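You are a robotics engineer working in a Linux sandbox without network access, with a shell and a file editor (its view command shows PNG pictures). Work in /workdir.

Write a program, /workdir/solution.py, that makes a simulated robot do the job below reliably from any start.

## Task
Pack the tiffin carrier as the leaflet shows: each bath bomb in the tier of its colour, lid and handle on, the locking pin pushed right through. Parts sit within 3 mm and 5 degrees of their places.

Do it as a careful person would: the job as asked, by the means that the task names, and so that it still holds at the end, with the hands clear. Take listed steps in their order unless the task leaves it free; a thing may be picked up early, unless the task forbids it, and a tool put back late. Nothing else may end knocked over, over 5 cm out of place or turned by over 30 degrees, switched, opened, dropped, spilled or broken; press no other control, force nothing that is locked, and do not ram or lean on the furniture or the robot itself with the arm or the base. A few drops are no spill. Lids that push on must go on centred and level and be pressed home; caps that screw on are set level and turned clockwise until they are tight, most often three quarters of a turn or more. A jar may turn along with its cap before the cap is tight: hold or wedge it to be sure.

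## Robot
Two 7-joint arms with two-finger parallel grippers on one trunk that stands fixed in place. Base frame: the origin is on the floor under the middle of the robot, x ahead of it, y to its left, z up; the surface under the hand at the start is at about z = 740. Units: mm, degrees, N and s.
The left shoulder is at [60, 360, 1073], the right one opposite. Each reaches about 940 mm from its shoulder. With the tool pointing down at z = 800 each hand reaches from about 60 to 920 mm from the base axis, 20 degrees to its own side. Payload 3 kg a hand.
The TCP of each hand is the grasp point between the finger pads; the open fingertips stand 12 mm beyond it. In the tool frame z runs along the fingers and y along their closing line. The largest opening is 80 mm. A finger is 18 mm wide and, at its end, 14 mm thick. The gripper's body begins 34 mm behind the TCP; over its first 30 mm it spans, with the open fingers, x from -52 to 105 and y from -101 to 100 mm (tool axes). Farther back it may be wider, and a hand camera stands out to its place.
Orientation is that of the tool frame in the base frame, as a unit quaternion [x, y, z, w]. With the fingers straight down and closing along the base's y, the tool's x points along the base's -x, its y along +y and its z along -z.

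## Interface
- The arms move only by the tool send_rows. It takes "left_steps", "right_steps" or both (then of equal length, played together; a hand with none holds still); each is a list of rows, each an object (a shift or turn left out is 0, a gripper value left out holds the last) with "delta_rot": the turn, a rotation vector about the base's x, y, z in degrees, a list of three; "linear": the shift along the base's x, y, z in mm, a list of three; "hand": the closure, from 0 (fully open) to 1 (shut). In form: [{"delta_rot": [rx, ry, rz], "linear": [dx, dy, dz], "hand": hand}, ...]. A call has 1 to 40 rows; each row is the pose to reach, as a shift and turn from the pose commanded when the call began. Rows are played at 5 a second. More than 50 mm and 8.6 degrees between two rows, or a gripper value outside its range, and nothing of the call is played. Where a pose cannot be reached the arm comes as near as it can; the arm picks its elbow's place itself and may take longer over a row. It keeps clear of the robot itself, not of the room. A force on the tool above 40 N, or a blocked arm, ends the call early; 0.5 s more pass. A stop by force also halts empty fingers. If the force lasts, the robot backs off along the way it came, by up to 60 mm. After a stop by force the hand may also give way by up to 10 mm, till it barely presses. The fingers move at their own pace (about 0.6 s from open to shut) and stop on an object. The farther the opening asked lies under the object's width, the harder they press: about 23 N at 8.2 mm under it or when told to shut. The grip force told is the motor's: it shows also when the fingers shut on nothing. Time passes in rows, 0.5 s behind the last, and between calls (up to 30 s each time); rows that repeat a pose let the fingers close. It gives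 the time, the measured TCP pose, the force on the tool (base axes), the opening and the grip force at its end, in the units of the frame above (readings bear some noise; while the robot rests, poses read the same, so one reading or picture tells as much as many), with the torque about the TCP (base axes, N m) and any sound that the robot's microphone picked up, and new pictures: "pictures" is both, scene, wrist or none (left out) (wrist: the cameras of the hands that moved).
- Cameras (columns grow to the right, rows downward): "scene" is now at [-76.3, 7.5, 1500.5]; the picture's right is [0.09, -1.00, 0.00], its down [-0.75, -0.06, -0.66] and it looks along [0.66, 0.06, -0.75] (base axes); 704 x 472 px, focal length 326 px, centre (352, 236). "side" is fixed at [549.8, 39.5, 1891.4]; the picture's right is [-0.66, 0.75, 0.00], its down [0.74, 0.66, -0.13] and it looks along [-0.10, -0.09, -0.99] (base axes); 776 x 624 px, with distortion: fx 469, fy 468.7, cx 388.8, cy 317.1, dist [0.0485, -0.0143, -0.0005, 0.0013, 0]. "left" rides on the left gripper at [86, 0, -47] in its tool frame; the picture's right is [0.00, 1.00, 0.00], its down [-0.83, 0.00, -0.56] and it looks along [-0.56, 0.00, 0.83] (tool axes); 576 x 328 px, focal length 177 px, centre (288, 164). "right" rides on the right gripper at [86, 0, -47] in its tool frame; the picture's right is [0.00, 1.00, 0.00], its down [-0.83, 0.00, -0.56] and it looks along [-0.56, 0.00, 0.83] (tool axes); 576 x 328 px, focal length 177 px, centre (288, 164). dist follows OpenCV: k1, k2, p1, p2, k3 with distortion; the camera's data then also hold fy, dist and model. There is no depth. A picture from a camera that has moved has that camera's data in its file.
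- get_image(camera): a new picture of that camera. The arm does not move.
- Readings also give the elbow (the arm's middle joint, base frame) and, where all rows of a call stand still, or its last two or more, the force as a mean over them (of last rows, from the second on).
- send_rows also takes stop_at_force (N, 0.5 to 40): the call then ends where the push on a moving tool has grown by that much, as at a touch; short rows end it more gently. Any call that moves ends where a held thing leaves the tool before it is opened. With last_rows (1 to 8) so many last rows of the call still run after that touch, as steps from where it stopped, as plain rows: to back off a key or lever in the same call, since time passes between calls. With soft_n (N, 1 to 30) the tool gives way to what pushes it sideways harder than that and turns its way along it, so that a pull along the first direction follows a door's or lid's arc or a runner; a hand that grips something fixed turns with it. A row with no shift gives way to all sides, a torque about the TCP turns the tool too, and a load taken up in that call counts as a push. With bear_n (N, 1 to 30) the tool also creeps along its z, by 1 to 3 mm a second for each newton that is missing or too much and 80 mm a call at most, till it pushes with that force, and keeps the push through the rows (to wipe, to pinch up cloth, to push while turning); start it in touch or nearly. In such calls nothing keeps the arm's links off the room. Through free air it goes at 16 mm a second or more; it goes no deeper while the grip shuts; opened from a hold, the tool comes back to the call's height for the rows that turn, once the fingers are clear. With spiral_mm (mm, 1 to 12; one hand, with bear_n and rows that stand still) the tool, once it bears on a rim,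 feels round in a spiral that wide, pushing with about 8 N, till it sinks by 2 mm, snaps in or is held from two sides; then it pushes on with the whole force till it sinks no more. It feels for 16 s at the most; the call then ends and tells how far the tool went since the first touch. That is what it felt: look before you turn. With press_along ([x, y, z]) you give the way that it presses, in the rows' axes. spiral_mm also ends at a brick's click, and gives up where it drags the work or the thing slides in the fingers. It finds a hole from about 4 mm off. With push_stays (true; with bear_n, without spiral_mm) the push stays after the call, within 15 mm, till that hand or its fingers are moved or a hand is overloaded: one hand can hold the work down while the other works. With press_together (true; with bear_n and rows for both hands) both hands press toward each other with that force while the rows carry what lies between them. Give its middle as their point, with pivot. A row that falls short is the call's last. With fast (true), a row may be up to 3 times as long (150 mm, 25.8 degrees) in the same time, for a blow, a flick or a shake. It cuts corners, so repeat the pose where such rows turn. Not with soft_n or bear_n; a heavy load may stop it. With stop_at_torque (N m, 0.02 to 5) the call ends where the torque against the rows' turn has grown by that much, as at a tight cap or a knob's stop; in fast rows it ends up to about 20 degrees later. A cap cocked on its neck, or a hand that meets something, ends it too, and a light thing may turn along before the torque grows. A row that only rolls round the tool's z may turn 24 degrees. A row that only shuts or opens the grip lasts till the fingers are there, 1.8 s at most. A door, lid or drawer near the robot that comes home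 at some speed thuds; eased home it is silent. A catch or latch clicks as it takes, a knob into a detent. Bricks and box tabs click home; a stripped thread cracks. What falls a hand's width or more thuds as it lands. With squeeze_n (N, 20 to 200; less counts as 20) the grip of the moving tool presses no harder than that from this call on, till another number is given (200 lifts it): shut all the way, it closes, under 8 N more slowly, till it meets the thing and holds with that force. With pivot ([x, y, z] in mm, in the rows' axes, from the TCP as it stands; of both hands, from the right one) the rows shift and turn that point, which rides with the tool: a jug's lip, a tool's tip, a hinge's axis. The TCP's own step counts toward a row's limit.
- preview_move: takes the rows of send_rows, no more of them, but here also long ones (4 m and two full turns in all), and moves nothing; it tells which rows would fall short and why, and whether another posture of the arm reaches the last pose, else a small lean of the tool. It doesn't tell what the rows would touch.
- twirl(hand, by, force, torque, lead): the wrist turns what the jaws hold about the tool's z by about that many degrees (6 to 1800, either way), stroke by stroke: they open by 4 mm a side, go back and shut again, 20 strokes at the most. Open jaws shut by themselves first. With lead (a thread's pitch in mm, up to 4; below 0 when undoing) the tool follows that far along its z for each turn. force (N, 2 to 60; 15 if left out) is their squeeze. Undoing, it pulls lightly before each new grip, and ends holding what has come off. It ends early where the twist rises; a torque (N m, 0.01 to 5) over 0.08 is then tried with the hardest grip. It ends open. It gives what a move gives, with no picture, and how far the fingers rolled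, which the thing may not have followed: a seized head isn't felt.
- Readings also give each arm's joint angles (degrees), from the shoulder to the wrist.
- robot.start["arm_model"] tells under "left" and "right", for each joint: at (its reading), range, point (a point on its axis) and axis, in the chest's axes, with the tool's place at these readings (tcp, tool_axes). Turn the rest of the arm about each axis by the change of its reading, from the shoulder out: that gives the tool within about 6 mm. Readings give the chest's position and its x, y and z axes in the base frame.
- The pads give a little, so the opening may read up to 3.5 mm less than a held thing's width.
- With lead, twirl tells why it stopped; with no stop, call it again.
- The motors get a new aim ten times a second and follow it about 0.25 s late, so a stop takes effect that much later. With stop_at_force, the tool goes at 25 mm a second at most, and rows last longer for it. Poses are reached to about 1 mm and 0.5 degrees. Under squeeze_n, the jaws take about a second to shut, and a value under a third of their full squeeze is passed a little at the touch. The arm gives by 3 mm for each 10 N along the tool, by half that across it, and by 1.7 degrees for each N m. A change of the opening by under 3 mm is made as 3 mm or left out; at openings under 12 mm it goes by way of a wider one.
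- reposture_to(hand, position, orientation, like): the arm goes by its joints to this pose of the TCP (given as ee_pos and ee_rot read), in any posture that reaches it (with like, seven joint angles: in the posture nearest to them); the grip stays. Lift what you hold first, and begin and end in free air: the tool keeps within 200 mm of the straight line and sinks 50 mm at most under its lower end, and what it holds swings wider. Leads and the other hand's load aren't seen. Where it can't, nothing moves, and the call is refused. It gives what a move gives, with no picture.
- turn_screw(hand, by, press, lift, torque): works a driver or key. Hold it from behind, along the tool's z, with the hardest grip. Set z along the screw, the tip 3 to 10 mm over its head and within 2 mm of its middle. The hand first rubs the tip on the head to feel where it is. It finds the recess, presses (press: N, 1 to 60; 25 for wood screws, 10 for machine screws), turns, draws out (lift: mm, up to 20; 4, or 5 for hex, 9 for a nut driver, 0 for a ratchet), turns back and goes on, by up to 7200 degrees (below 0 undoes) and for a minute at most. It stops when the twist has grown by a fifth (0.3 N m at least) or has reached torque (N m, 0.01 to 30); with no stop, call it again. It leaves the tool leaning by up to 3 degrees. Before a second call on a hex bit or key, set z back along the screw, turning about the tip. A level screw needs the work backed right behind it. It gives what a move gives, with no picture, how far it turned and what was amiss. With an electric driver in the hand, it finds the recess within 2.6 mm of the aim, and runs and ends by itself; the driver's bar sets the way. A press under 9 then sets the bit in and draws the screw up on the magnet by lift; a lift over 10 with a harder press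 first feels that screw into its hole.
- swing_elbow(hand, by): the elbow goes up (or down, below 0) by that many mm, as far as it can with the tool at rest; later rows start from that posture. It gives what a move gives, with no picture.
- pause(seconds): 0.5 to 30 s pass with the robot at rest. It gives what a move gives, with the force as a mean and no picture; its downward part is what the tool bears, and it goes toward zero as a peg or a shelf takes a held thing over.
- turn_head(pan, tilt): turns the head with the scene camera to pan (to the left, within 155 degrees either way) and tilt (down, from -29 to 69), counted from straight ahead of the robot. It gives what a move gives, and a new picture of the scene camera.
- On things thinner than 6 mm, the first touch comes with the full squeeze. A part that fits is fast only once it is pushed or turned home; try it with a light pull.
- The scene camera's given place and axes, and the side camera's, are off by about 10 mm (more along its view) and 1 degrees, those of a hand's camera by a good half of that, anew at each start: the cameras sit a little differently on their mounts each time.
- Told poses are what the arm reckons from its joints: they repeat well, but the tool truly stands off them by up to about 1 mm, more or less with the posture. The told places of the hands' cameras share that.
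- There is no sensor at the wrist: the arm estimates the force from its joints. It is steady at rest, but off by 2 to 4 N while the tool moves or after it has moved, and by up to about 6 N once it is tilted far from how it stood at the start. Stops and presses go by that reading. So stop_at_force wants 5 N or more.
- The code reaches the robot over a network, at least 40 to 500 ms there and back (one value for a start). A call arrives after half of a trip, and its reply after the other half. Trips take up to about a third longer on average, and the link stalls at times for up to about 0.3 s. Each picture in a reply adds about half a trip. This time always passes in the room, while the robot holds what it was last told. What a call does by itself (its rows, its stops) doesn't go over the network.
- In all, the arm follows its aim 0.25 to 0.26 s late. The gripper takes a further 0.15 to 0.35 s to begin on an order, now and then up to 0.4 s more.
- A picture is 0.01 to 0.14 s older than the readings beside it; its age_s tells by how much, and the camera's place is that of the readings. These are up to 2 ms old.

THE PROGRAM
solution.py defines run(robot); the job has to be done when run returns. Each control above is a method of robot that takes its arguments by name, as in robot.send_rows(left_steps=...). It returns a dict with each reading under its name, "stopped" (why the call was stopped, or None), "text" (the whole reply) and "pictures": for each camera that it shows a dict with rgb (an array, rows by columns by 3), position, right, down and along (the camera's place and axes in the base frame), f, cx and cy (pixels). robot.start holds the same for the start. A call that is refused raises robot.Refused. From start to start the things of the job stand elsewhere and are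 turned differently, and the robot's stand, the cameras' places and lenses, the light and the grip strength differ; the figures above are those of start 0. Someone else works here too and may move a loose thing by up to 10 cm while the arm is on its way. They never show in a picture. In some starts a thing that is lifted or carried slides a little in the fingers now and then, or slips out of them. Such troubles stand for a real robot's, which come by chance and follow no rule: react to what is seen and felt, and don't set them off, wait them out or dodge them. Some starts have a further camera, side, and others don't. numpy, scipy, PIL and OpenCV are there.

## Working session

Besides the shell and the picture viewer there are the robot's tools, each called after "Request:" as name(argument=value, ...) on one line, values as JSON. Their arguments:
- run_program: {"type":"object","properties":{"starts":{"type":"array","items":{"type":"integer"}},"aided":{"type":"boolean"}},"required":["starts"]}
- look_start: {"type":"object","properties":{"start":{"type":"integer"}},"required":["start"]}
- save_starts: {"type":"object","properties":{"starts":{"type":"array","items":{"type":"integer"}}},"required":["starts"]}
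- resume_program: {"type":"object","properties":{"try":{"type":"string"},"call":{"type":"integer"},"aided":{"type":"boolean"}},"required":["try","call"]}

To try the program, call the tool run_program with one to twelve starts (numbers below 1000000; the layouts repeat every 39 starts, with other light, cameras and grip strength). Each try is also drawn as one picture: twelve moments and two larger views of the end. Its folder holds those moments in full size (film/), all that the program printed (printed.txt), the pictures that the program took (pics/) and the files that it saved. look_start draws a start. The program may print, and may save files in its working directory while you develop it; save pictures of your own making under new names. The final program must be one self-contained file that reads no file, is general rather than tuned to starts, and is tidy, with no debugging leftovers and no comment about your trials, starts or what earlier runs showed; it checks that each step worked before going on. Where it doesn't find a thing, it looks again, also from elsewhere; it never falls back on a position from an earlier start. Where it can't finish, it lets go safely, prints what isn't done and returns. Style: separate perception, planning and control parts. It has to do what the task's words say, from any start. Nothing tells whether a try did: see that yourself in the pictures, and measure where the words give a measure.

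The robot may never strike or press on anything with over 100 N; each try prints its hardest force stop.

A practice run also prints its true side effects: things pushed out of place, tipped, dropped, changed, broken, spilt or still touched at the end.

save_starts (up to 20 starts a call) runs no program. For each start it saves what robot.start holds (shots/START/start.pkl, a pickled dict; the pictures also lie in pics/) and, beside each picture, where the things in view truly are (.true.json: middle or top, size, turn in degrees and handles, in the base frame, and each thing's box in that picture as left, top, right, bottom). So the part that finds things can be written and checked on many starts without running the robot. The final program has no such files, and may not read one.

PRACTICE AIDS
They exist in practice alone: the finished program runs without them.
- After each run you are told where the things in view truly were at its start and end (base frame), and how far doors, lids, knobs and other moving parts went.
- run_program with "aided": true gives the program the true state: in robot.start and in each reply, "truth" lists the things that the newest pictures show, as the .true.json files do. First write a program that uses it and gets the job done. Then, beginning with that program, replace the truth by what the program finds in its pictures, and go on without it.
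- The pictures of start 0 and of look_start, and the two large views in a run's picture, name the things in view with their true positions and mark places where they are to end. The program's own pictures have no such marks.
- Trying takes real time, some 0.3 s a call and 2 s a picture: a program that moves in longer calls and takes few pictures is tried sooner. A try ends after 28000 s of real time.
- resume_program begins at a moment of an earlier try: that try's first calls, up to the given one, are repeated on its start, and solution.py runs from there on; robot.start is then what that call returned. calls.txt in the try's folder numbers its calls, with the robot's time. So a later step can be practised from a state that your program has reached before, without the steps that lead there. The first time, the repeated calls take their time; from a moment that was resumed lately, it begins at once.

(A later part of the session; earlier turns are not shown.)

```bash
cd /workdir && cat src/e_planning.py
```

```text
Step = namedtuple("Step", "part target ways free tolerance press drop marks", defaults=(1.0, 0.0, ()))
Step.__doc__ = """A part goes to its seat on a target (None: the table) along one of the ways, each a list of stops in the
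target's frame. At the first stops it is still free, and is aligned within the tolerance; from there it goes straight
on, guided by the target, and is pressed so many mm beyond the last stop, or let go there to drop so many mm.
The marks are the points of the part that a second camera should watch."""
SEATED = (2.7, 3.5)  # mm and degrees
LIFT = 35  # how far a part is first raised
RISES = (0, 20, 45, 90, 150, 220, 300)  # by which a route may run higher than its ends
OFF_CENTRE = 2.5  # with a bath bomb that far from the middle of the pads, the fingers would jam in the tier
ELBOW_PLAY = 15  # the arm picks its elbow's place itself, so its wrist may stand that far from where it is planned


def ways_along(part, *paths):
    return [[stop @ twin for stop in path] for path in paths for twin in part.twins]


def leaflet_steps(scene):
    """The job's steps in their order."""
    def stacking(part, level):
        # A part is aligned over the uprights, again with its lugs just above their tops, and then goes down between them.
        seat, entry = FRAME_RIM - TIER_FOOT + level * (TIER_RIM - TIER_FOOT), UPRIGHT_TOP - LUG_BOTTOM + 5
        sinking = [shift(z=height) for height in (UPRIGHT_TOP + 14, entry, entry - 15, seat)]
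        return Step(part, scene.frame, ways_along(part, sinking), 2, 1.5, marks=[(44, 0, 5), (-44, 0, 5)])

    steps = []
    for level, (bomb, tier) in enumerate(zip(scene.bombs, scene.tiers)):
        drop = BOMB_GRIP / 2  # deeper in the tier the fingers would have no room to open
        lowering = [shift(z=height) for height in (TIER_RIM + 20, TIER_FLOOR + drop)]
        steps += [Step(bomb, tier, ways_along(bomb, lowering), 1, 1.2, 0, drop), stacking(tier, level)]
    capping = [shift(z=height) for height in (UPRIGHT_TOP + 15, UPRIGHT_TOP + 3, UPRIGHT_TOP - 8, HANDLE_SEAT)]
    depths = (-18, -3, 14, 45, 80, SHAFT)
    threading = [[end @ shift(depth - SHAFT - SOCKET_FACE, 0, UPRIGHT_HOLE) for depth in depths] for end in TWOFOLD]
    sockets, shaft = [X * SOCKET_FACE, X * -SOCKET_FACE], [X * SHAFT * share for share in (0.4, 0.6, 0.8, 1)]
    return steps + [stacking(scene.lid, len(scene.tiers)),
                    Step(scene.handle, scene.frame, ways_along(scene.handle, capping), 2, 1.0, marks=sockets),
                    Step(scene.pin, scene.frame, ways_along(scene.pin, *threading), 1, 0.8, marks=shaft)]


def offset(part, placed, wanted):
    """How far a part is from a pose, in mm at its farthest corner."""
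    return norm(carry(placed, part.corners) - carry(wanted, part.corners), axis=1).max()


def seated(step):
    """Whether the step's part lies on its target, on its seat."""
    if step.part.parent is not step.target:
        return False
    misses = np.array([difference(step.part.pose @ shift(z=step.drop), way[-1]) for way in step.ways])
    if len(step.part.twins) > 2:  # a turn about its own axis makes no odds
        axis = difference(step.part.twins[1], step.part.twins[0])[3:]
        misses[:, 3:] = np.cross(misses[:, 3:], unit(axis))
    return (norm(misses.reshape(-1, 2, 3), axis=2) < SEATED).all(1).any()


def parking(hand):
    return from_above((400, 430 if hand == "left" else -430, 1330))


def survey_poses(hand):
    side = 1 if hand == "left" else -1
    spots = ((400, 330, 0), (520, 400, -70), (620, 200, -170), (540, 80, -90), (440, 40, 10), (520, 130, 80))
    return [from_above((x, side * y, TABLE + 320), side * yaw) for x, y, yaw in spots]


def facing(point, yaw, tilt, distance):
    """The tool's pose from which its camera looks at a point, along that bearing."""
    tool = from_above((0, 0, 0), yaw, tilt)
    return pose(point - carry(tool @ CAMERA, Z * distance)) @ tool


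def tipped(side):
    """A tier's pose, seen from where it will stand, in which its bath bomb falls out on the table beside that spot."""
    return shift(side * 60, 0, 55) @ spin(Y, side * 130) @ shift(z=-TIER_RIM - 5)


def other(hand):
    return HANDS[hand == "left"]


def backed_off(tool, distance=55):
    return tool @ shift(z=-distance)


def label(tool):
    return (tool.round(2) + 0.0).tobytes()


class Room:
    """A snapshot of all that one arm has to keep clear of."""

    def __init__(self, kinematics, points, other_arm):
        self.kinematics, self.points = kinematics, points.T.copy()
        centres, radii = other_arm
        self.other_centres, self.other_radii = centres.reshape(-1, 3), np.tile(radii, len(centres))
        self.tall_points = points[points[:, 2] > TABLE + 60][::3]
        self.postures, self.ratings = {}, {}

    def gap(self, solids, frames, enough=30.0, least=-np.inf):
        """The smallest distance to the table or a thing, up to enough. It ends early once that falls under least."""
        corners, result = np.vstack([solid.corners for solid in solids]), enough
        for frame in frames:
            outline = carry(frame, corners)
            result = min(result, outline[:, 2].min() - TABLE)
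            near = frame[:3, :3].T @ (within(self.points, outline, result) - frame[:3, 3:])
            for solid in solids if near.size else ():
                result = solid.distance(within(near, solid.corners, result).T).min(initial=result)
            if result < least:
                break
        return result

    def link_gap(self, joints):
        """The smallest distance of the links to the other arm and to tall things, and of the hand to its column."""
        arm = self.kinematics
        centres, radii = arm.spheres(joints)

        def gap(links, others, other_radii):
            return (norm(centres[:, links, None] - others, axis=-1) - radii[links, None] - other_radii).min(initial=np.inf)

        return min(gap(arm.MOVING, self.other_centres, self.other_radii), gap(arm.FOREARM, self.tall_points, ELBOW_PLAY),
                   gap(arm.HAND, centres[:, None, arm.COLUMN], radii[arm.COLUMN]))

    def crowding(self, tool, joints, opening):
        """A cost for how little room the hand and the arm have at a pose; infinite if they touch anything."""
        key = label(tool), opening
        if key not in self.ratings:
            gaps = np.array([self.gap(fingers(opening), [tool]), self.gap(PALM, [tool]) - 3, self.link_gap(joints) - 5])
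            self.ratings[key] = np.inf if gaps.min() <= 0 else np.clip(1 - gaps / (8, 20, 30), 0, 1) ** 2 @ (3, 5, 3)
        return self.ratings[key]

    def best(self, options):
        """Rates options of (handicap, tool poses, openings). Gives the cheapest one's index and its cost."""
        labels = [[label(tool) for tool in tools] for _, tools, _ in options]
        unsolved = {key: tool for keys, option in zip(labels, options) for key, tool in zip(keys, option[1])
                    if key not in self.postures}
        if unsolved:
            targets = np.array(list(unsolved.values()))
            joints, strain = self.kinematics.solve(targets)
            self.postures.update(zip(unsolved, np.column_stack([joints, strain + self.kinematics.doubts(targets)])))
        postures = [np.array([self.postures[key] for key in keys]) for keys in labels]
        floors = [option[0] + rows[:, 7].max() + rows[:, 7].mean() + np.ptp(rows[:, 6]) / 180
                  for option, rows in zip(options, postures)]
        choice, cost = None, np.inf
        for index in np.argsort(floors):
            if floors[index] >= cost:
                break
            worst = 0.0
            for tool, joints, opening in zip(options[index][1], postures[index][:, :7], options[index][2]):
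                worst = max(worst, self.crowding(tool, joints, opening))
                if floors[index] + worst >= cost:
                    break
            else:
                choice, cost = index, floors[index] + worst
        return choice, cost

    def reachable(self, poses):
        joints, strain = self.kinematics.solve(poses)
        return np.isfinite(strain).all() and np.abs(np.diff(joints, axis=0)).max(initial=0) < 40 and self.link_gap(joints) > 0

    def route(self, start, end, solids, courses, hazard):
        """Legs that lead straight up, across and straight down, at the least cost in effort, hazard and closeness to things.

        A course is an effort, the two rises and the points on the way across. Gives None if all are barred."""
        lowest = min(0.0, self.gap(solids, [start]) - 1, self.gap(solids, [end]) - 1)

        @lru_cache(None)
        def vertical(at_end, rise):
            foot = end if at_end else start
            poses = leg(foot, shift(z=rise) @ foot)
            return not rise or (self.gap(solids, poses, 1, lowest) >= lowest and self.reachable(poses))

        best, cost = None, np.inf
        for (effort, up, down, via), winding in itertools.product(sorted(courses), (0, 1)):
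            if effort >= cost:
                break
            top_start, top_end = shift(z=up) @ start, shift(z=down) @ end
            across = leg(top_start, top_end, 25 if via else 35, winding, via)
            effort += 50 * winding + hazard(across)
            if effort < cost and vertical(False, up) and vertical(True, down):
                least = max(5, 30 - 5.8 * (cost - effort) ** (1 / 6))
                gap = self.gap(solids, [top_end, top_start] + across, 30, least)
                if gap > least and self.reachable([top_start] + across):
                    best = [leg(start, top_start)] * bool(up) + [across] + [leg(top_end, end)] * bool(down)
                    cost = effort + ((30 - gap) / 5.8) ** 6
        return best


class Planner:
    """Chooses viewpoints and routes from the robot's readings and the scene as it is believed to be."""

    def __init__(self, rig, scene):
        self.rig, self.scene = rig, scene
        chest = pose(rig.reading["chest position"], np.transpose(rig.reading["chest axes"]))
        self.kinematics = {hand: Kinematics(rig.arm_model[hand], chest) for hand in HANDS}

    def posture(self, hand, tool):
        return self.kinematics[hand].solve([tool])[0][0]

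    def twist(self, hand):
        """By how many degrees the arm has drifted from the posture that is planned with, and by how many mm its elbow sank."""
        arm, joints, planned = self.kinematics[hand], self.rig.joints(hand), self.posture(hand, self.rig.tools[hand])
        return np.abs(planned - joints).max(), arm.elbow_height(planned) - arm.elbow_height(joints)

    def obstacles(self, without):
        """Points on all things but those that the given thing or hand carries."""
        clouds = [carry(thing.placed(self.rig.tools), thing.cloud) for thing in self.scene.known() if without not in thing.lineage]
        return np.vstack([np.zeros((0, 3))] + clouds)

    def parked(self, hand):
        return self.rig.miss(hand, parking(hand))[0] < 10

    def room(self, hand, without=None, parked=True):
        """What the hand has to keep clear of, with the other arm parked or where it is."""
        mate = other(hand)
        joints = self.posture(mate, parking(mate)) if parked and not self.parked(mate) else self.rig.joints(mate)
        return Room(self.kinematics[hand], self.obstacles(without or hand), self.kinematics[mate].spheres(joints))

    def route(self, hand, end):
        """The legs that take the hand to a pose.

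        A load is carried low, and so rather round the frame than over it, and not where it could roll off the table."""
        start, solids, load = self.rig.tools[hand], hand_solids(self.rig.openings[hand]), self.scene.held()
        courses, floor = [(up, down, ()) for up, down in itertools.product(RISES, repeat=2)], np.inf
        loaded = load and load.parent == hand
        if loaded:
            solids = solids + [Solid("load", carry(load.pose, load.corners))]
            floor = TABLE + start[2, 3] - carry(start @ load.pose, load.corners)[:, 2].min()
            ring = [(self.scene.frame.pose @ spin(Z, yaw) @ shift(radius))[:2, 3]
                    for yaw in range(0, 360, 30) for radius in (170, 260)]
            courses += [(up, down, ((*spot, start[2, 3] + up),))
                        for up, down, spot in itertools.product(RISES[:3], RISES[:3], ring)]

        def effort(up, down, via):
            corners = np.array([start[:3, 3], start[:3, 3] + Z * up, *via, end[:3, 3] + Z * down, end[:3, 3]])
            falls = (np.maximum(corners[:, 2] - floor, 0) / 100) ** 2
            return norm(np.diff(corners, axis=0), axis=1) @ (0.3 + (falls[1:] + falls[:-1]) / 2) + up / 10 + down / 10

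        def hazard(tools):
            inland = (np.array(tools) @ load.pose @ (*load.middle, 1))[:, 0] - NEAR_EDGE if loaded else np.inf
            return 75 * np.sum(np.clip(1 - inland / 140, 0, 2) ** 2)

        rated = [(effort(*course), *course) for course in courses]
        return self.room(hand, parked=False).route(start, end, solids, rated, hazard)

    def goal(self, step, stop):
        """Where the part is at a stop, in the base frame."""
        return stop if step.target is None else step.target.placed(self.rig.tools) @ stop

    def way_out(self, step):
        """The shift that draws the part straight back from its target, to some way behind its last free stop."""
        placed = step.part.placed(self.rig.tools)
        way = min(step.ways, key=lambda way: offset(step.part, placed, self.goal(step, way[-1])))
        free, seat = (self.goal(step, way[index])[:3, 3] for index in (step.free - 1, -1))
        return unit(free - seat) * max(0, (free - placed[:3, 3]) @ unit(free - seat) + 11)

    def taking(self, step, failures):
        """What to take next for the step, with which hand and how. If the step's target stands badly, it is that.

        A hand that keeps failing is used only if the other can't help."""
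        fresh = tuple(hand for hand in HANDS if sum(hand == tried for tried, _ in failures) < 3) or HANDS
        parts = (step.part.parent,) if step.part.stuck else (step.part, step.target) if step.target.standing else (step.target,)
        for hands, part in itertools.product(dict.fromkeys((fresh, HANDS)), parts):
            handling = Handling(self, step, part)
            for aim in handling.aims() if part.grasps else ():
                choice = handling.grasp_for(aim, hands, [grasp for _, grasp in failures])
                if choice:
                    return part, *choice
        return None

    def putting(self, step, grasp):
        """Where to put the part in hand for the step, or with no step just anywhere, and along which way."""
        handling = Handling(self, step, self.scene.held())
        for aim in handling.aims() if step else handling.lay_bys():
            way = handling.way_for(aim, grasp)
            if way:
                return aim, way
        return None

    def viewpoints(self, hands, point, yaws, tilts, distances):
        """Yields hands and poses that look at a point along about these bearings. Earlier values are preferred."""
        for hand in hands:
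            room, opening = self.room(hand), round(self.rig.openings[hand])
            for yaw in yaws:
                choices = itertools.product(*map(enumerate, ((0, 30, -30, 60, -60), tilts, distances)))
                options = [(i / 2 + j + 1.5 * k, [facing(point, yaw + turn, tilt, distance)], [opening])
                           for (i, turn), (j, tilt), (k, distance) in choices]
                index = room.best(options)[0]
                if index is not None:
                    yield hand, options[index][1][0]

    def close_ups(self, hand):
        """Yields poses for pictures from close by: of two plain parts, each from two sides."""
        scene, handy = self.scene, (500, 200 if hand == "left" else -200, TABLE)
        points = [carry(part.pose, Z * 20) for part in (*scene.tiers, scene.lid, scene.bombs[0]) if part.known]
        for point in sorted(points, key=lambda point: norm(point - handy))[:2]:
            yield from self.viewpoints([hand], point, (-70, 70), (0, 15), (125, 150, 200))

    def side_views(self, hand, placed):
        """Yields poses from which to look at a part's long sides, slantwise from above."""
        yaws = [bearing(placed[:, 0]) + turn for turn in (70, -70, 140, -140)]
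        yield from itertools.islice(self.viewpoints([hand], placed[:3, 3], yaws, (10, 25, 0), (170, 210, 260)), 3)

    def watch_posts(self, step, way):
        """Yields poses from which the other hand sees the step's marks across the plane of the pads, against the table."""
        rig, hand, leaflet = self.rig, step.part.parent, self.scene.leaflet
        first, last = (self.goal(step, stop) for stop in (way[0], way[-1]))
        centres, radii = self.kinematics[hand].spheres(rig.joints(hand))
        swept = np.vstack([centres + share * (last - first)[:3, 3] for share in (0, 0.5, 1)])
        room, options = Room(self.kinematics[other(hand)], self.obstacles(step.part), (swept, radii)), []
        screens = [solid.at(rig.tools[hand]) for solid in hand_solids(rig.openings[hand])]
        screens += [solid.at(leaflet.pose) for solid in leaflet.solids if leaflet.known]
        marks = carry(first, step.marks)
        for yaw, tilt, distance in itertools.product(range(0, 360, 20), (0, 15, 30), (170, 220, 280)):
            tool = facing(marks.mean(0), yaw, tilt, distance)
            *_, along, eye = (tool @ CAMERA)[:3].T
            rays, across = unit(marks - eye), abs(along @ rig.tools[hand][:3, 1])
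            screened = np.isfinite([solid.first_hit(eye, rays) for solid in screens]).any(0).mean()
            off_table = (eye[0] + (TABLE - eye[2]) * rays[:, 0] / rays[:, 2] < NEAR_EDGE).mean()
            if across > 0.35:
                options.append((distance / across / 40 + 15 * screened + 5 * off_table, [tool], [round(rig.openings[other(hand)])]))
        while (index := room.best(options)[0]) is not None:
            yield (tool := options[index][1][0])
            options = [option for option in options if angle_between(option[1][0][:3, 1], tool[:3, 1]) > 30]

    def lookouts(self, part=None, point=None):
        """Yields hands and poses from which to seek a part: around the point if there is one, then over all the table.

        While a hand holds something, only that hand looks. Near the frame it stays above all that may stand there unseen."""
        scene, load = self.scene, self.scene.held()
        hands = [load.parent] if load else HANDS if point is None or point[1] > 0 else HANDS[::-1]
        if point is not None:
            if part not in scene.bombs and scene.frame.known and norm(point - scene.frame.pose[:3, 3]) < 230:
                point = point + Z * 120
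            yield from self.viewpoints(hands, point, (0, 100, -100), (0,), (240, 300, 380))
        for hand in hands:
            for tool in survey_poses(hand):
                yield hand, tool


class Handling:
    """Weighs how a part can be taken and put down for a step: on its seat, or first on a lay-by on the table."""

    def __init__(self, planner, step, part):
        self.planner, self.step, self.part = planner, step, part
        self.rooms = {hand: planner.room(hand, part) for hand in HANDS}
        self.to_empty = not part.overturned and any(member.stuck for member in planner.scene.members(part))

    def placing(self, aim, way, grip, grasp):
        """The tool's poses and openings that take the part, held so, along a way and let go of it."""
        tools = [self.planner.goal(aim, stop) @ grip for stop in way]
        widths = [round(grasp.width)] * len(tools) + [round(grasp.width + grasp.release)] * 2
        return tools + [tools[-1], backed_off(tools[-1])], widths

    def overhang(self, aim, way):
        """A handicap for a way on which a part that slips would miss the table."""
        return 4 * (self.planner.goal(aim, way[0])[0, 3] < NEAR_EDGE)

    def grasp_for(self, aim, hands=HANDS, failed=()):
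        """The hand and the grasp with which the part is best taken for the aim; None if there is none."""
        placed, options, grasps = self.part.placed(self.planner.rig.tools), [], []
        for grasp in grasps_in_tier(self.part) if self.part.parent in self.planner.scene.tiers else self.part.grasps:
            tool = placed @ grasp.tool
            if tool[2, 2] < -0.4 and min(carry(tool, solid.corners)[:, 2].min() for solid in hand_solids(grasp.opening)) > TABLE:
                taking = [tool, backed_off(tool), shift(z=LIFT) @ tool]
                handicap = grasp.cost + 5 * sum(tried is grasp for tried in failed)
                for way in aim.ways:
                    tools, openings = self.placing(aim, way, grasp.tool, grasp)
                    options.append((handicap + self.overhang(aim, way), taking + tools, [round(grasp.opening)] * 3 + openings))
                    grasps.append(grasp)
        choices = {hand: self.rooms[hand].best(options) for hand in hands}
        hand = min(hands, key=lambda hand: choices[hand][1])
        return None if choices[hand][0] is None else (hand, grasps[choices[hand][0]])

    def way_for(self, aim, grasp):
        """The best way for the part as it now sits in the hand; None if there is none."""
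        hand, options = self.part.parent, []
        if aim.target in self.planner.scene.tiers and abs(self.part.pose[0, 3]) > OFF_CENTRE:
            return None
        for way in aim.ways:
            tools, openings = self.placing(aim, way, inv(self.part.pose), grasp)
            turn = norm(difference(tools[0], self.planner.rig.tools[hand])[3:])
            options.append((turn / 180 + self.overhang(aim, way), tools, [max(0, opening - 5) for opening in openings]))
        index = self.rooms[hand].best(options)[0]
        return None if index is None else aim.ways[index]

    def lay_bys(self):
        """Yields aims that set the part down on free spots of the table, those between the two arms first."""
        part, spots = self.part, np.mgrid[340:700:20, -300:301:20].reshape(2, -1).T
        room = KDTree(self.planner.obstacles(part)[::5, :2]).query(spots)[0] - norm(part.corners - part.middle, axis=1).max()
        costs = np.where(room > 20, norm((spots - (480, 0)) / (2, 1), axis=1) - 3 * np.minimum(room, 70), np.inf)
        yaws = range(0, 1 if part.twins is ROUND else 180 if part.twins is TWOFOLD else 360, 45)
        drops = (0, 10) if part is self.planner.scene.pin else (0,)  # the fingers may reach below the pin
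        free = []
        while len(free) < 8 and np.isfinite(costs.min()):
            free.append(spots[costs.argmin()])
            costs[norm(spots - free[-1], axis=1) < 70] = np.inf
        for stances in (() if part.overturned else part.stances, part.topples):
            for spot, drop, stance, yaw in itertools.product(free, drops, stances, yaws):
                turned = spin(Z, yaw) @ stance
                placed = shift(*(spot - carry(turned, part.middle)[:2]), TABLE + drop) @ turned
                paths = [[shift(z=LIFT) @ placed, placed]]
                if self.to_empty:
                    paths = [[paths[0][0], placed @ tipped(side), *paths[0]] for side in (1, -1)]
                yield Step(part, None, ways_along(part, *paths), len(paths[0]) - 1, 3, 0, drop)

    def serves(self, lay_by):
        """Whether the step could go on with the part, which may be the step's target, on that lay-by."""
        step, part, before = self.step, self.part, (self.part.parent, self.part.pose)
        part.parent, part.pose = None, shift(z=-lay_by.drop) @ lay_by.ways[0][-1]
        if part.topples and not part.level:  # it will fall on its foot
            part.pose = shift(*part.pose[:2, 3], TABLE) @ spin(Z, bearing(part.pose[:, 1]) - 90)
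        handling = self if part is step.part else Handling(self.planner, step, step.part)
        inside = step.part.parent is part  # then it is enough that a bath bomb can be lifted out
        choice = handling.grasp_for(step._replace(ways=[[step.part.pose]]) if inside else step)
        part.parent, part.pose = before
        return choice is not None

    def aims(self):
        if self.part is self.step.part:
            yield self.step
        if not (self.part.overturned or self.to_empty):
            yield from filter(self.serves, self.lay_bys())
        if self.to_empty or (self.part is self.step.target and not self.part.standing):
            yield from self.lay_bys()
```

```bash
cd /workdir && ls runs | tail -5 && cat src/b_models.py | sed -n 1,232p
```

```text
066_start196
066_start197
066_start198
066_start199
067_start193

# ======================================================================================
# Models of the parts and of the hands
# ======================================================================================

TABLE, NEAR_EDGE = 740.0, 250.0  # its height, and the x from which on there surely is table
COLOURS = ("green", "yellow", "pink", "blue")  # the leaflet's order, from the bottom up
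HANDS = ("left", "right")
DOWN = spin(Y, 180)  # the tool, pointing straight down
FINGER_REACH = 12.0  # of the fingertips beyond the TCP
CAMERA = shift(86, 0, -47) @ spin(Y, -34)  # on the tool; it looks along its z

# Heights above each part's own underside.
TIER_FLOOR, TIER_RIM, TIER_FOOT, LUG_BOTTOM = 7.0, 38.0, 4.0, 22.5
FRAME_RIM, HANDLE_SEAT, UPRIGHT_HOLE, UPRIGHT_TOP = 9.8, 164.5, 176.2, 187.7
GRIP_AXIS, BOMB_TOP, REST_BOARD = 67.3, 22.0, 8.0
# The handle's half length, and the pin, whose origin is where its head meets its shaft.
SOCKET_FACE, SHAFT = 53.0, 119.3

ROUND, TWOFOLD = [spin(Z, yaw) for yaw in range(0, 360, 20)], [spin(Z, 0), spin(Z, 180)]

Grasp = namedtuple("Grasp", "tool width opening release cost spread", defaults=(0,))
Grasp.__doc__ = """The tool's pose on a part, the part's width there, the opening before, the widening after, a handicap,
and, inside a tier, the opening to which the fingers spread for the last stretch of their way."""
LAST_STRETCH = 10.0
BOMB_GRIP = 13.0  # how far down a bath bomb the fingers reach
ASKEW = shift(z=TIER_FLOOR + 5) @ spin(X, 10)  # stands for any pose in a tier from which a bath bomb can't be taken


class Thing:
    """A rigid thing. Its pose is told in its parent: the base frame (None), a hand (its name) or another thing."""

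    def __init__(self, name, solids, stances=(np.eye(4),), perches=(), twins=(np.eye(4),), grasps=(), topples=()):
        self.name, self.solids, self.grasps = name, solids, grasps
        self.stances, self.perches = stances, perches  # its poses over a point of the table: on it, and on the rest
        self.topples = topples  # leaning poses from which it falls on its foot
        self.twins = twins  # turns that leave it looking the same
        self.pose = self.parent = None
        self.gripped = np.eye(4)  # its pose in the hand when it was taken, or after it last slid

    def __repr__(self):
        return self.name

    @property
    def lineage(self):
        """The thing itself, what it rests on or hangs in, and so on outward."""
        return [self] + (self.parent.lineage if isinstance(self.parent, Thing) else [self.parent])

    @property
    def known(self):
        return all(thing.pose is not None for thing in self.lineage[:-1])

    @property
    def holder(self):
        return self.lineage[-1]

    @property
    def level(self):
        """Whether it lies flat on the table or on the floor of a tier, either way up."""
        bottom = carry(self.pose, self.corners)[:, 2].min()
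        return abs(self.pose[2, 2]) > 0.9999 and abs(bottom - (TIER_FLOOR if self.parent else TABLE)) < 0.1

    @property
    def overturned(self):
        """Whether it has to be toppled: it lies upside down, or was taken up so."""
        return bool(self.topples) and self.pose[2, 2] * (1 if self.parent in HANDS else -1) > 0.4

    @property
    def stuck(self):
        """Whether it has to be tipped out of the thing that it lies in."""
        return self.pose is ASKEW

    @property
    def standing(self):
        return self.level and not self.overturned

    def parent_pose(self, tools):
        if isinstance(self.parent, Thing):
            return self.parent.placed(tools)
        return np.eye(4) if self.parent is None else tools[self.parent]

    def placed(self, tools):
        """Its pose in the base frame, with the hands at the given poses."""
        return self.parent_pose(tools) @ self.pose

    @cached_property
    def corners(self):
        return np.vstack([solid.corners for solid in self.solids])

    @cached_property
    def middle(self):
        return (self.corners.min(0) + self.corners.max(0)) / 2

    @cached_property
    def cloud(self):
        return np.vstack([solid.surface for solid in self.solids])


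def mirrored(material, corners, axes="x"):
    """The solid and its mirror images across the named axes."""
    signs = [(1, -1) if axis in axes else (1,) for axis in "xyz"]
    return [Solid(material, corners * sign) for sign in itertools.product(*signs)]


def disc(bottom, top, radius, top_radius=None):
    return rod(Z * bottom, Z * top, radius, top_radius)


def from_above(point, yaw=0, tilt=0):
    """The tool at a point, turned about the vertical, and tilted about its closing line toward its camera."""
    return pose(point) @ spin(Z, yaw) @ spin(Y, -tilt) @ DOWN


def turned_over(height):
    return shift(z=height) @ spin(X, 180)


def make_bomb(colour):
    grasps = [Grasp(from_above(Z * (BOMB_TOP - BOMB_GRIP), yaw, tilt) @ shift(z=-FINGER_REACH), 47.5, 62, 3.1, abs(tilt))
              for yaw in range(0, 360, 20) for tilt in (0, -20, 20, -50, 50)]
    # One that stands on its edge is taken by its faces, and stood aslant on the table.
    grasps += [Grasp(twin @ shift(z=BOMB_TOP / 2) @ spin(X, 90) @ from_above(Z * 21, yaw), BOMB_TOP, 36, 10, 0)
               for twin in ROUND for yaw in (0, 180)]
    topples = [shift(z=21) @ spin(Z, yaw) @ spin(Y, 57) for yaw in range(0, 360, 90)]
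    solids = [Solid(colour, disc(0, 20.5, 24.6, 23.3))]
    return Thing(f"{colour} bath bomb", solids, twins=ROUND, grasps=grasps, topples=topples)


def grasps_in_tier(bomb):
    """Inside a tier the fingers have room only across its middle, square to the way that the bath bomb lies off it."""
    middle = Z * (TIER_FLOOR + BOMB_TOP + 2.5 - LAST_STRETCH + FINGER_REACH)
    return [Grasp(inv(bomb.pose) @ from_above(middle, bearing(bomb.pose[:, 3]) + yaw), 47.5, 44, 3.1, 0, 51.4) for yaw in (0, 180)]


def make_tier(colour):
    cup = Solid(colour, disc(TIER_FOOT, TIER_RIM, 44), hollow=disc(TIER_FLOOR, 60, 40.8))
    lug = np.vstack([box((42.6, 54), (7.8, 11.1), (LUG_BOTTOM + 4, 34)), box((42.6, 54), (10.7, 11.1), (LUG_BOTTOM,))])
    # The wall is pinched between the lugs, with the fingertips just above the bath bomb.
    # A tier that lies on its side is taken slantwise.
    wall = (0, 42.2, TIER_FLOOR + BOMB_TOP + 2.3 + FINGER_REACH)
    grasps = [Grasp(spin(Z, side + aside) @ from_above(wall, yaw, tilt), 3.5 + abs(tilt) / 50, 16, 9, abs(aside) + abs(2 * tilt))
              for side, yaw in itertools.product((0, 180), repeat=2) for aside in (0, -25, 25, -50, 50) for tilt in (0, -45, 45)]
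    # One that lies upside down is taken by a pair of lugs, and stood aslant on the other pair.
    for tilt, side, twin in itertools.product((0, 15, 30, 50), (1, -1), TWOFOLD):
        sin, cos = np.sin(np.radians(tilt)), np.cos(np.radians(tilt))
        point = (44.5 + FINGER_REACH * sin + 9 * cos, 0, 2.5 + FINGER_REACH * cos + 9 * sin)
        grasps.append(Grasp(turned_over(TIER_RIM) @ twin @ from_above(point, 90 + 90 * side, side * tilt), 22, 34, 10, 0))
    leans = [spin(Y, angle) for angle in (65, -65, 85, -85)]
    topples = [shift(z=-carry(lean, np.vstack([lug, lug * (-1, 1, 1)]))[:, 2].min()) @ lean for lean in leans]
    solids = [cup, Solid(colour, disc(0, TIER_FOOT, 39.5)), *mirrored("brass", lug, "xy")]
    return Thing(f"{colour} tier", solids, twins=TWOFOLD, grasps=grasps, topples=topples)


def make_frame():
    base = Solid("brass", disc(0, FRAME_RIM, 44), hollow=disc(4, 20, 40.8))
    upright = np.vstack([box((45.8, 49.2), (-6.6, 6.6), (0, 182)), box((46, 49), (-3.8, 3.8), (UPRIGHT_TOP,))])
    return Thing("frame", [base, *mirrored("brass", upright)], twins=TWOFOLD)


def make_lid():
    dome = Solid("white", np.vstack([disc(TIER_FOOT, 6.7, 44), disc(6.7, 14, 30, 12)]))
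    solids = [dome, Solid("white", disc(0, TIER_FOOT, 39.5)), Solid("brass", disc(14, 28, 10))]
    grasps = [Grasp(from_above(Z * (27.5 + abs(tilt) / 10), yaw, tilt), 19, 36, 10, abs(tilt) / 4)
              for yaw in range(0, 360, 20) for tilt in (0, -20, 20)]
    return Thing("lid", solids, twins=ROUND, grasps=grasps)


def make_handle():
    solids = [Solid("grip", rod((-27.5, 0, GRIP_AXIS), (27.5, 0, GRIP_AXIS), 7.7))]
    solids += mirrored("brass", box((42, SOCKET_FACE), (-10.4, 10.4), (0, 27.1)))
    bend = [(32 + 15.5 * np.cos(a), 0, GRIP_AXIS - 15.5 * (1 - np.sin(a))) for a in np.radians([0, 30, 60, 90])]
    bow = [(47.5, 0, 27.1), *bend, (26.5, 0, GRIP_AXIS)]
    for start, end in zip(bow, bow[1:]):
        solids += mirrored("brass", rod(start, end, 2.8))
    grasps = [Grasp(from_above(Z * (GRIP_AXIS - 3), yaw, tilt), 14.5, 36, 12, abs(tilt) / 20)
              for yaw in (0, 180) for tilt in (0, -15, 15, -30, 30)]
    # A handle that lies on its side is taken slantwise by a socket, so that the same grip can set it upright.
    grasps += [Grasp(from_above((end * 47.5, side * 7, 19), 90 * facing, -side * facing * tilt), 10.5, 24, 8, 4)
               for end, side, facing in itertools.product((1, -1), repeat=3) for tilt in (30, 40, 50, 60, 70, 90)]
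    stances = [np.eye(4), shift(z=10.4) @ spin(X, 92.5)]
    return Thing("handle", solids, stances, [shift(z=REST_BOARD)], TWOFOLD, grasps)


def make_pin():
    solids = [Solid("red", rod(X * -19.5, X * 0, 6.9)), Solid("steel", rod(X * 0, X * (SHAFT - 5), 2.3)),
              Solid("steel", rod(X * (SHAFT - 5), X * SHAFT, 2.3, 0.8))]
    # The hand leans back, clear of the handle and best so far that it sees the tip, with its fingers behind the head's face.
    grasps = []
    for lift, tilt, extra in itertools.product((0, 3, 9.8), (20, 30, 40, 45, 50, 55, 60), (0, 3)):
        back = extra + 1 + FINGER_REACH * np.sin(np.radians(tilt)) + 9 * np.cos(np.radians(tilt))
        if back < 21:
            handicap = lift / 4 + max((tilt - 40) / 10, (40 - tilt) / 3) + extra
            grasps.append(Grasp(from_above((-back, 0, lift), 180, -tilt), 13.5, 26, 10, handicap))
    # Where its head is boxed in, it is first shifted by its shaft, with the fingertips just off the table.
    for x, yaw, tilt in itertools.product((20, 45, 70, 90), (0, 180), (0, -20, 20, -40, 40)):
        height = 0.04 * x - 5 + FINGER_REACH * np.cos(np.radians(tilt)) + 9 * abs(np.sin(np.radians(tilt)))
        grasps.append(Grasp(from_above((x, 0, height), yaw, tilt), 4.3, 16, 9, 3 + x / 25 + abs(tilt) / 5))
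    rolls = [spin(X, roll) for roll in (0, -15, 15, -30, 30, -45, 45)]
    return Thing("locking pin", solids, [shift(z=6.6) @ spin(Y, 2.2)], [shift(z=22.1)], rolls, grasps)


def make_rest():
    blocks = [box((x - 4, x + 4), (-33, -13), (REST_BOARD, 24)) for x in (-30, 45)]
    board = box((-65, 65), (-37.5, 37.5), (0, REST_BOARD))
    return Thing("handle rest", [Solid("wood", corners) for corners in (board, *blocks)])


def make_leaflet():
    sheet = np.vstack([box((-210, 210), (0, 4), (0,)), box((-210, 210), (152, 156), (266,))])
    return Thing("leaflet", [Solid("paper", sheet)])


@lru_cache(None)
def fingers(opening):
    tip = box((-9, 9), (0, 13.2), (-7, FINGER_REACH))
    root = np.vstack([box((-9, 9), (0, 14), (-7,)), box((-10.5, 10.5), (0, 26.5), (-36, -20))])
    return [solid for corners in (tip, root) for solid in mirrored("hand", corners + Y * opening / 2, "y")]


PALM = [Solid("hand", corners) for corners in (
    np.vstack([box((-18, 18), (-103, 103), (-34,)), box((-31, 31), (-103, 103), (-100, -92))]),  # body
    box((-52, -20), (-16, 16), (-85, -45)),  # connector
    np.vstack([box((74, 93), (-14, 14), (-48,)), box((74, 108), (-14, 14), (-83, -66))]),  # camera
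    np.vstack([box((25,), (-10, 10), (-108, -85)), box((85,), (-10, 10), (-85, -62))]),  # its stalk
    np.vstack([disc(-160, -100, 45), box((-30, 30), (-97, 60), (-150, -112))]),  # flange
    disc(-295, -160, 46))]  # wrist


def hand_solids(opening):
    return fingers(round(opening)) + PALM
```

```bash
cd /workdir && cat dev/lg.sh && cat src/f_control.py && cat dev/tail.py
```

```text
#!/bin/bash
# lg.sh run from to : compact log
awk -v a=$2 -v b=$3 '{n=$1; gsub(/[][]/,"",n); if (n+0>=a && n+0<=b) print}' runs/$1/log.txt | sed -E 's/  +/ /g; s/bath //g; s/\[ /[/g; s/ \]/]/g; s/ [0-9.]+s / /; s/@None//g; s/ tilt 0.0//g; s/-0\. /0 /g; s/0\. /0 /g' | grep -v "${4:-slide True}" | cut -c1-${5:-190}
# ======================================================================================
# Control
# ======================================================================================

class Trouble(Exception):
    """A step didn't go as planned."""


class Rig:
    """The robot's arms, grippers and hand cameras."""

    def __init__(self, robot):
        self.robot, self.reading, self.arm_model = robot, robot.start, robot.start["arm_model"]
        self.aims = self.tools  # the commanded poses, from which rows are counted
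        self.eyes = {hand: Eye() for hand in HANDS}

    @property
    def tools(self):
        return {hand: pose(self.reading[f"{hand}_ee_pos"], Rotation.from_quat(self.reading[f"{hand}_ee_rot"]).as_matrix())
                for hand in HANDS}

    @property
    def openings(self):
        return {hand: self.reading[f"{hand}_grip_width"] for hand in HANDS}

    def joints(self, hand):
        return np.array(self.reading[f"{hand}_joint angles"])

    def miss(self, hand, target):
        """How far the tool is from a pose, in mm and in degrees."""
        return norm(difference(target, self.tools[hand]).reshape(2, 3), axis=1)

    def holds(self, hand, width):
        """Whether the fingers press on something of about that width."""
        return self.reading[f"{hand}_grasp_force"] > 3 and abs(self.openings[hand] - width) < np.clip(0.4 * width, 2.5, 8)

    def send(self, hand, rows, **options):
        try:
            self.reading = self.robot.send_rows(**{f"{hand}_steps": rows}, **options)
        except self.robot.Refused as refusal:
            raise Trouble(f"a move was refused: {refusal}") from refusal
        if self.reading["stopped"]:
            self.aims[hand] = self.tools[hand]

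    def view(self, hand):
        picture = self.robot.get_image(camera=hand)["pictures"][hand]
        return View(picture, self.eyes[hand], hand, self.tools, self.openings)

    def follow(self, hand, poses, **options):
        """Plays the poses. Gives False if the move was stopped or fell short."""
        steps = [difference(target, self.aims[hand]) for target in leg(self.aims[hand], poses[0]) + poses[1:] + poses[-1:]]
        self.send(hand, [{"linear": step[:3].tolist(), "delta_rot": step[3:].tolist()} for step in steps], **options)
        arrived = not self.reading["stopped"] and (self.miss(hand, poses[-1]) <= (8, 3)).all()
        self.aims[hand] = poses[-1] if arrived else self.tools[hand]
        return arrived

    def slide(self, hand, target, guard=None):
        """Goes straight to a pose; with a guard slowly, and no farther than to a touch of that force."""
        options = {} if guard is None else {"stop_at_force": guard}
        step = 20 if guard is None else max(5, self.miss(hand, target)[0] / 19)
        return self.follow(hand, leg(self.aims[hand], target, step), **options)

    def trim(self, hand, target, tolerance=(0.8, 0.5)):
        """In free air, takes out what is left between the tool and a pose close by."""
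        for _ in range(3):
            if (self.miss(hand, target) <= tolerance).all():
                break
            self.aims[hand] = self.tools[hand]
            self.slide(hand, target)

    def grip(self, hand, opening):
        """Drives the fingers to an opening, or against what is between them. Gives the opening reached."""
        self.send(hand, [{"hand": 1 - opening / 80}] * 7)
        return self.openings[hand]

    def release(self, hand, widening):
        """Opens the fingers by so much. If they stall, they are shut and opened anew."""
        width = self.openings[hand]
        for extra in (0, 0, 0.5, 1, 4):
            if self.grip(hand, width + widening + extra) > width + 0.65 * widening:
                return
            self.grip(hand, 0)
        raise Trouble(f"the {hand} hand doesn't open")

    def rearrange(self, control, hand, **arguments):
        """Changes the arm's posture by one of the robot's own controls, if it can."""
        with suppress(self.robot.Refused):
            self.reading = control(hand=hand, **arguments)
            self.aims[hand] = self.tools[hand]

    def raise_elbow(self, hand, height):
        self.rearrange(self.robot.swing_elbow, hand, by=float(height))

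    def reposture(self, hand, joints):
        """Brings the arm into the posture nearest to these joint angles, and the tool back to where it is."""
        tool = self.tools[hand]
        self.rearrange(self.robot.reposture_to, hand, position=tool[:3, 3].tolist(), like=joints.tolist(),
                       orientation=Rotation.from_matrix(tool[:3, :3]).as_quat().tolist())


# ---------------- development instrumentation ----------------
import time as _time, traceback as _tb, pickle as _pk, base64 as _b64, functools as _ft
np.set_printoptions(suppress=True, linewidth=200, precision=1)
_LOG = open("log.txt", "w"); _N = {"calls": 0, "pics": 0}; _P = []; _VIEWS = []
def _log(*a): _print(f"[{_N['calls']}]", *a, file=_LOG, flush=True)
class _Count:
    def __init__(s, r): s._r = r; s.start = r.start; s.Refused = r.Refused
    def __getattr__(s, n):
        f = getattr(s._r, n)
        def g(**k):
            _N["calls"] += 1; out = f(**k)
            if n == "get_image": _N["pics"] += 1
            if out.get("stopped"): _log("  STOPPED", n, out["stopped"][:90])
            if out.get("truth"): _N["truth"] = out["truth"]
            m = [l for l in out.get("text", "").splitlines() if "sound" in l.lower() or "heard" in l.lower()]
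            if m: _log("  SOUND", m)
            return out
        return g
def _wrap(cls, name, before=None, after=None):
    f = getattr(cls, name)
    @_ft.wraps(f)
    def g(self, *a, **k):
        if before: before(self, *a, **k)
        t = _time.process_time(); r = f(self, *a, **k)
        if after: after(self, r, _time.process_time() - t, *a, **k)
        return r
    setattr(cls, name, g)
def _rel(t):
    p = _P[0]
    if t.parent in HANDS: return f"{t}@{t.parent} slip {difference(t.pose @ p.grasp.tool, np.eye(4))}"
    return f"{t}@{t.parent} {t.pose[:3,3]} yaw {bearing(t.pose[:,0]):.1f} tilt {angle_between(t.pose[:3,2],Z):.1f}"
def _state(p):
    return dict(things={t.name: (str(t.parent), t.pose) for t in p.scene.things}, eyes={h: (e.correction, e.table_hues) for h, e in p.rig.eyes.items()},
                fallen=[t.name for t in p.fallen], astray={t.name: a for t, a in p.astray.items()}, grasp=p.grasp and tuple(p.grasp), model=p.rig.arm_model, calls=_N["calls"], chest=(p.rig.reading["chest position"], p.rig.reading["chest axes"]))
def _save(p): _pk.dump(_state(p), open(f"state{_N['calls']}.pkl", "wb"))
def _restore(p, st):
    by = {t.name: t for t in p.scene.things}; by.update({"None": None, "left": "left", "right": "right"})
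    for n, (par, po) in st["things"].items(): by[n].parent, by[n].pose, by[n].gripped = by[par], (ASKEW if po is not None and np.allclose(po, ASKEW) else po), po
    for h, (c, hu) in st["eyes"].items(): p.rig.eyes[h].correction, p.rig.eyes[h].table_hues = c, hu
    p.fallen = {by[n] for n in st.get("fallen", ["pink tier"])}
    p.astray = {by[n]: a for n, a in st.get("astray", {}).items()}
    p.grasp = st["grasp"] and Grasp(*st["grasp"]); _N["calls"] = st["calls"]
def _truths():
    t = _N.get("truth") or []
    if isinstance(t, dict): t = t.get("things", list(t.values()))
    return {x["name"].replace("tiffin ", ""): x for x in t}
def _err(t):
    x = _truths().get(t.name)
    if not x or not t.known: return ""
    P = _P[0].placed(t); c = carry(P, (t.corners.min(0) + t.corners.max(0)) / 2)
    return f" ERR {c - x['centre']}" + ("" if t.twins is ROUND else f" {wrap(bearing(P[:, 0]) - x['yaw'], 180):.1f}") + (f" T{x['tilt']}" if x["tilt"] else "")
_LAST = {}
def _view_after(s, v, t, hand):
    v.index = _N["pics"]; _VIEWS.append(dict(index=v.index, hand=hand, tools=dict(v.tools), openings=v.openings, calls=_N["calls"], before=_state(_P[0]), truth=_truths()))
    by = {x.name: x for x in _P[0].scene.things}
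    for n, x in _truths().items():
        th = by.get(n); now = np.array([*x["centre"], x["yaw"], x["tilt"]])
        if th is None or th.holder is not None or th.parent is not None: _LAST.pop(n, None); continue
        if n in _LAST and (norm(now[:3] - _LAST[n][:3]) > 4 or abs(wrap(now[3] - _LAST[n][3])) > 4):
            _log("  TRUEMOVE", n, _LAST[n], "->", now, "tool", v.tools[hand][:3, 3]); _N.setdefault("moves", []).append(f"{_N['calls']}:{n}:{norm(now[:3] - _LAST[n][:3]):.0f}")
        _LAST[n] = now
def _measure_after(s, r, t, views, x):
    _log("    pic", [v.index for v in views], f"{_rel(x)} sup %.2f/%d" % s.scene.support(views, x) + _err(x))
    for v in views: _VIEWS[v.index - 1]["after"] = _state(s)
def _slide_after(s, r, t, hand, target, guard=None):
    if guard: _log("    slide", r, "miss", difference(target, s.tools[hand]), "F", np.array(s.reading[hand + "_contact_force"]))
def _note(s, r, t, views, x, *a, **k): _VIEWS[(views[-1] if isinstance(views, list) else views).index - 1]["after"] = _state(_P[0])
_wrap(Rig, "view", after=_view_after)
_wrap(Rig, "slide", after=_slide_after)
_wrap(Rig, "grip", after=lambda s, r, t, h, o: _log("    grip", h, round(o, 1), "->", r, s.reading[h + "_grasp_force"]))
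_wrap(Rig, "reposture", after=lambda s, r, t, h, j: _log("    reposture", h, s.joints(h)))
_wrap(Packer, "measure", after=_measure_after)
_wrap(Packer, "go", after=lambda s, r, t, h, tool: _log("  go" if r else "  NOROUTE", h, tool[:3, 3].round(), f"{t:.1f}s", s.rig.miss(h, tool), s.rig.joints(h).round().astype(int), "dq", np.abs(s.rig.joints(h) - s.planner.posture(h, tool)).max().round()))
_wrap(Packer, "advance", before=lambda s, st: (_save(s), _pk.dump(_VIEWS, open("views.pkl", "wb")), _log("ADVANCE", st.part, st.part.parent, list(s.astray))), after=lambda s, r, t, st: _log(f"  cpu {t:.0f}s", *([seated(st), _err(st.part)] if st.part.parent is st.target else [])))
_wrap(Packer, "align", before=lambda s, st, stop, *a: _log("  align", stop[:3, 3]), after=lambda s, r, t, st, stop, *a: _log("    left", difference(s.planner.goal(st, stop), s.placed(st.part))))
_wrap(Packer, "compare", after=lambda s, r, t, st, drag=None: st.target and (np.ndim(drag) or st.part is s.scene.pin) and _log("    at", (inv(s.placed(st.target)) @ s.placed(st.part))[:3, 3], _err(st.target), *([_rel(st.part), _err(st.part)] if st.part is s.scene.pin else [])))
_wrap(Packer, "lose", before=lambda s, t, *a: _log("  LOSE", t, _truths().get(t.name)))
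_wrap(Scene, "find_in_hand", after=lambda s, r, t, v, p: _log("    FIND_IN_HAND", p, r))
_wrap(Scene, "find", after=lambda s, r, t, v, x, *a, **k: _N.get("surveyed") and _log("    FIND", [w.index for w in v], x, r, _err(x)))
_wrap(Scene, "find_fallen", after=lambda s, r, t, v, x, *a, **k: _log("    FALLEN", [w.index for w in v], _rel(x), round(r, 2), _err(x), f"{t:.0f}s"))
_wrap(Scene, "find_in_tier", after=lambda s, r, t, v, x, tier: (_note(s, r, t, v, x), _log("    in_tier", v.index, tier, r, x.pose[:2, 3], _err(x))))
_wrap(Scene, "track", after=lambda s, r, t, v, x, *a: isinstance(x.parent, Thing) and (_note(s, r, t, v, x), _log("    track", [w.index for w in v], _rel(x), "sup %.2f/%d" % s.support(v, x), _err(x))))
_wrap(Packer, "survey", after=lambda s, r, t: (_N.update(surveyed=1), _log(f"survey {t:.0f}s", *[difference(e.correction, np.eye(4)) for e in s.rig.eyes.values()], *["\n   " + _rel(x) for x in s.scene.known()])))
_init = Trouble.__init__
def _ti(s, *a): _init(s, *a); _log("  TROUBLE", *a); _N.setdefault("troubles", []).append(f"{_N['calls']}:{a[0].replace('the ','').replace('bath ','')[:44]}")
Trouble.__init__ = _ti
import builtins; _print = builtins.print
def print(*a): _log("  PRINT", *a) if not str(a[0]).startswith("Trying") else None
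def run(robot):
    st = _pk.loads(_b64.b64decode(RESUME)) if RESUME else None
    r = _Count(robot)
    if st: r.start = dict(robot.start, arm_model=st["model"])
    if st and "left_ee_pos" not in r.start: r.start.update(robot.pause(seconds=0.5))
    p = Packer(r); _P.append(p)
    if st: _restore(p, st); p.survey = lambda: None; _N["surveyed"] = 1
    try:
        try: (experiment if "experiment" in globals() else Packer.work)(p)
        except Trouble: pass
        p.finish()
    except Exception: _log(_tb.format_exc()); _print("EXC", _tb.format_exc().splitlines()[-1][:150])
    _pk.dump(_VIEWS, open("views.pkl", "wb")); _save(p)
    _print("calls", _N["calls"], "pics", _N["pics"], "undone", [s.part for s in p.steps if not seated(s)][:3], "troubles", _N.get("troubles", [])[:8], "moves", _N.get("moves", [])[:5])
_wrap(Planner, "route", after=lambda s, r, t, h, e: r and _log("    route", h, s.rig.tools[h][:3, 3].round(), *[l[-1][:3, 3].round() for l in r], [len(l) for l in r], f"{t:.0f}s"))
_wrap(Rig, "raise_elbow", after=lambda s, r, t, h, by: _log("    elbow", h, round(by), np.array(_P[0].planner.twist(h)), s.joints(h).round().astype(int)))
_wrap(Packer, "measure_load", after=lambda s, r, t, views: _measure_after(s, r, t, views, s.scene.held()))
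```

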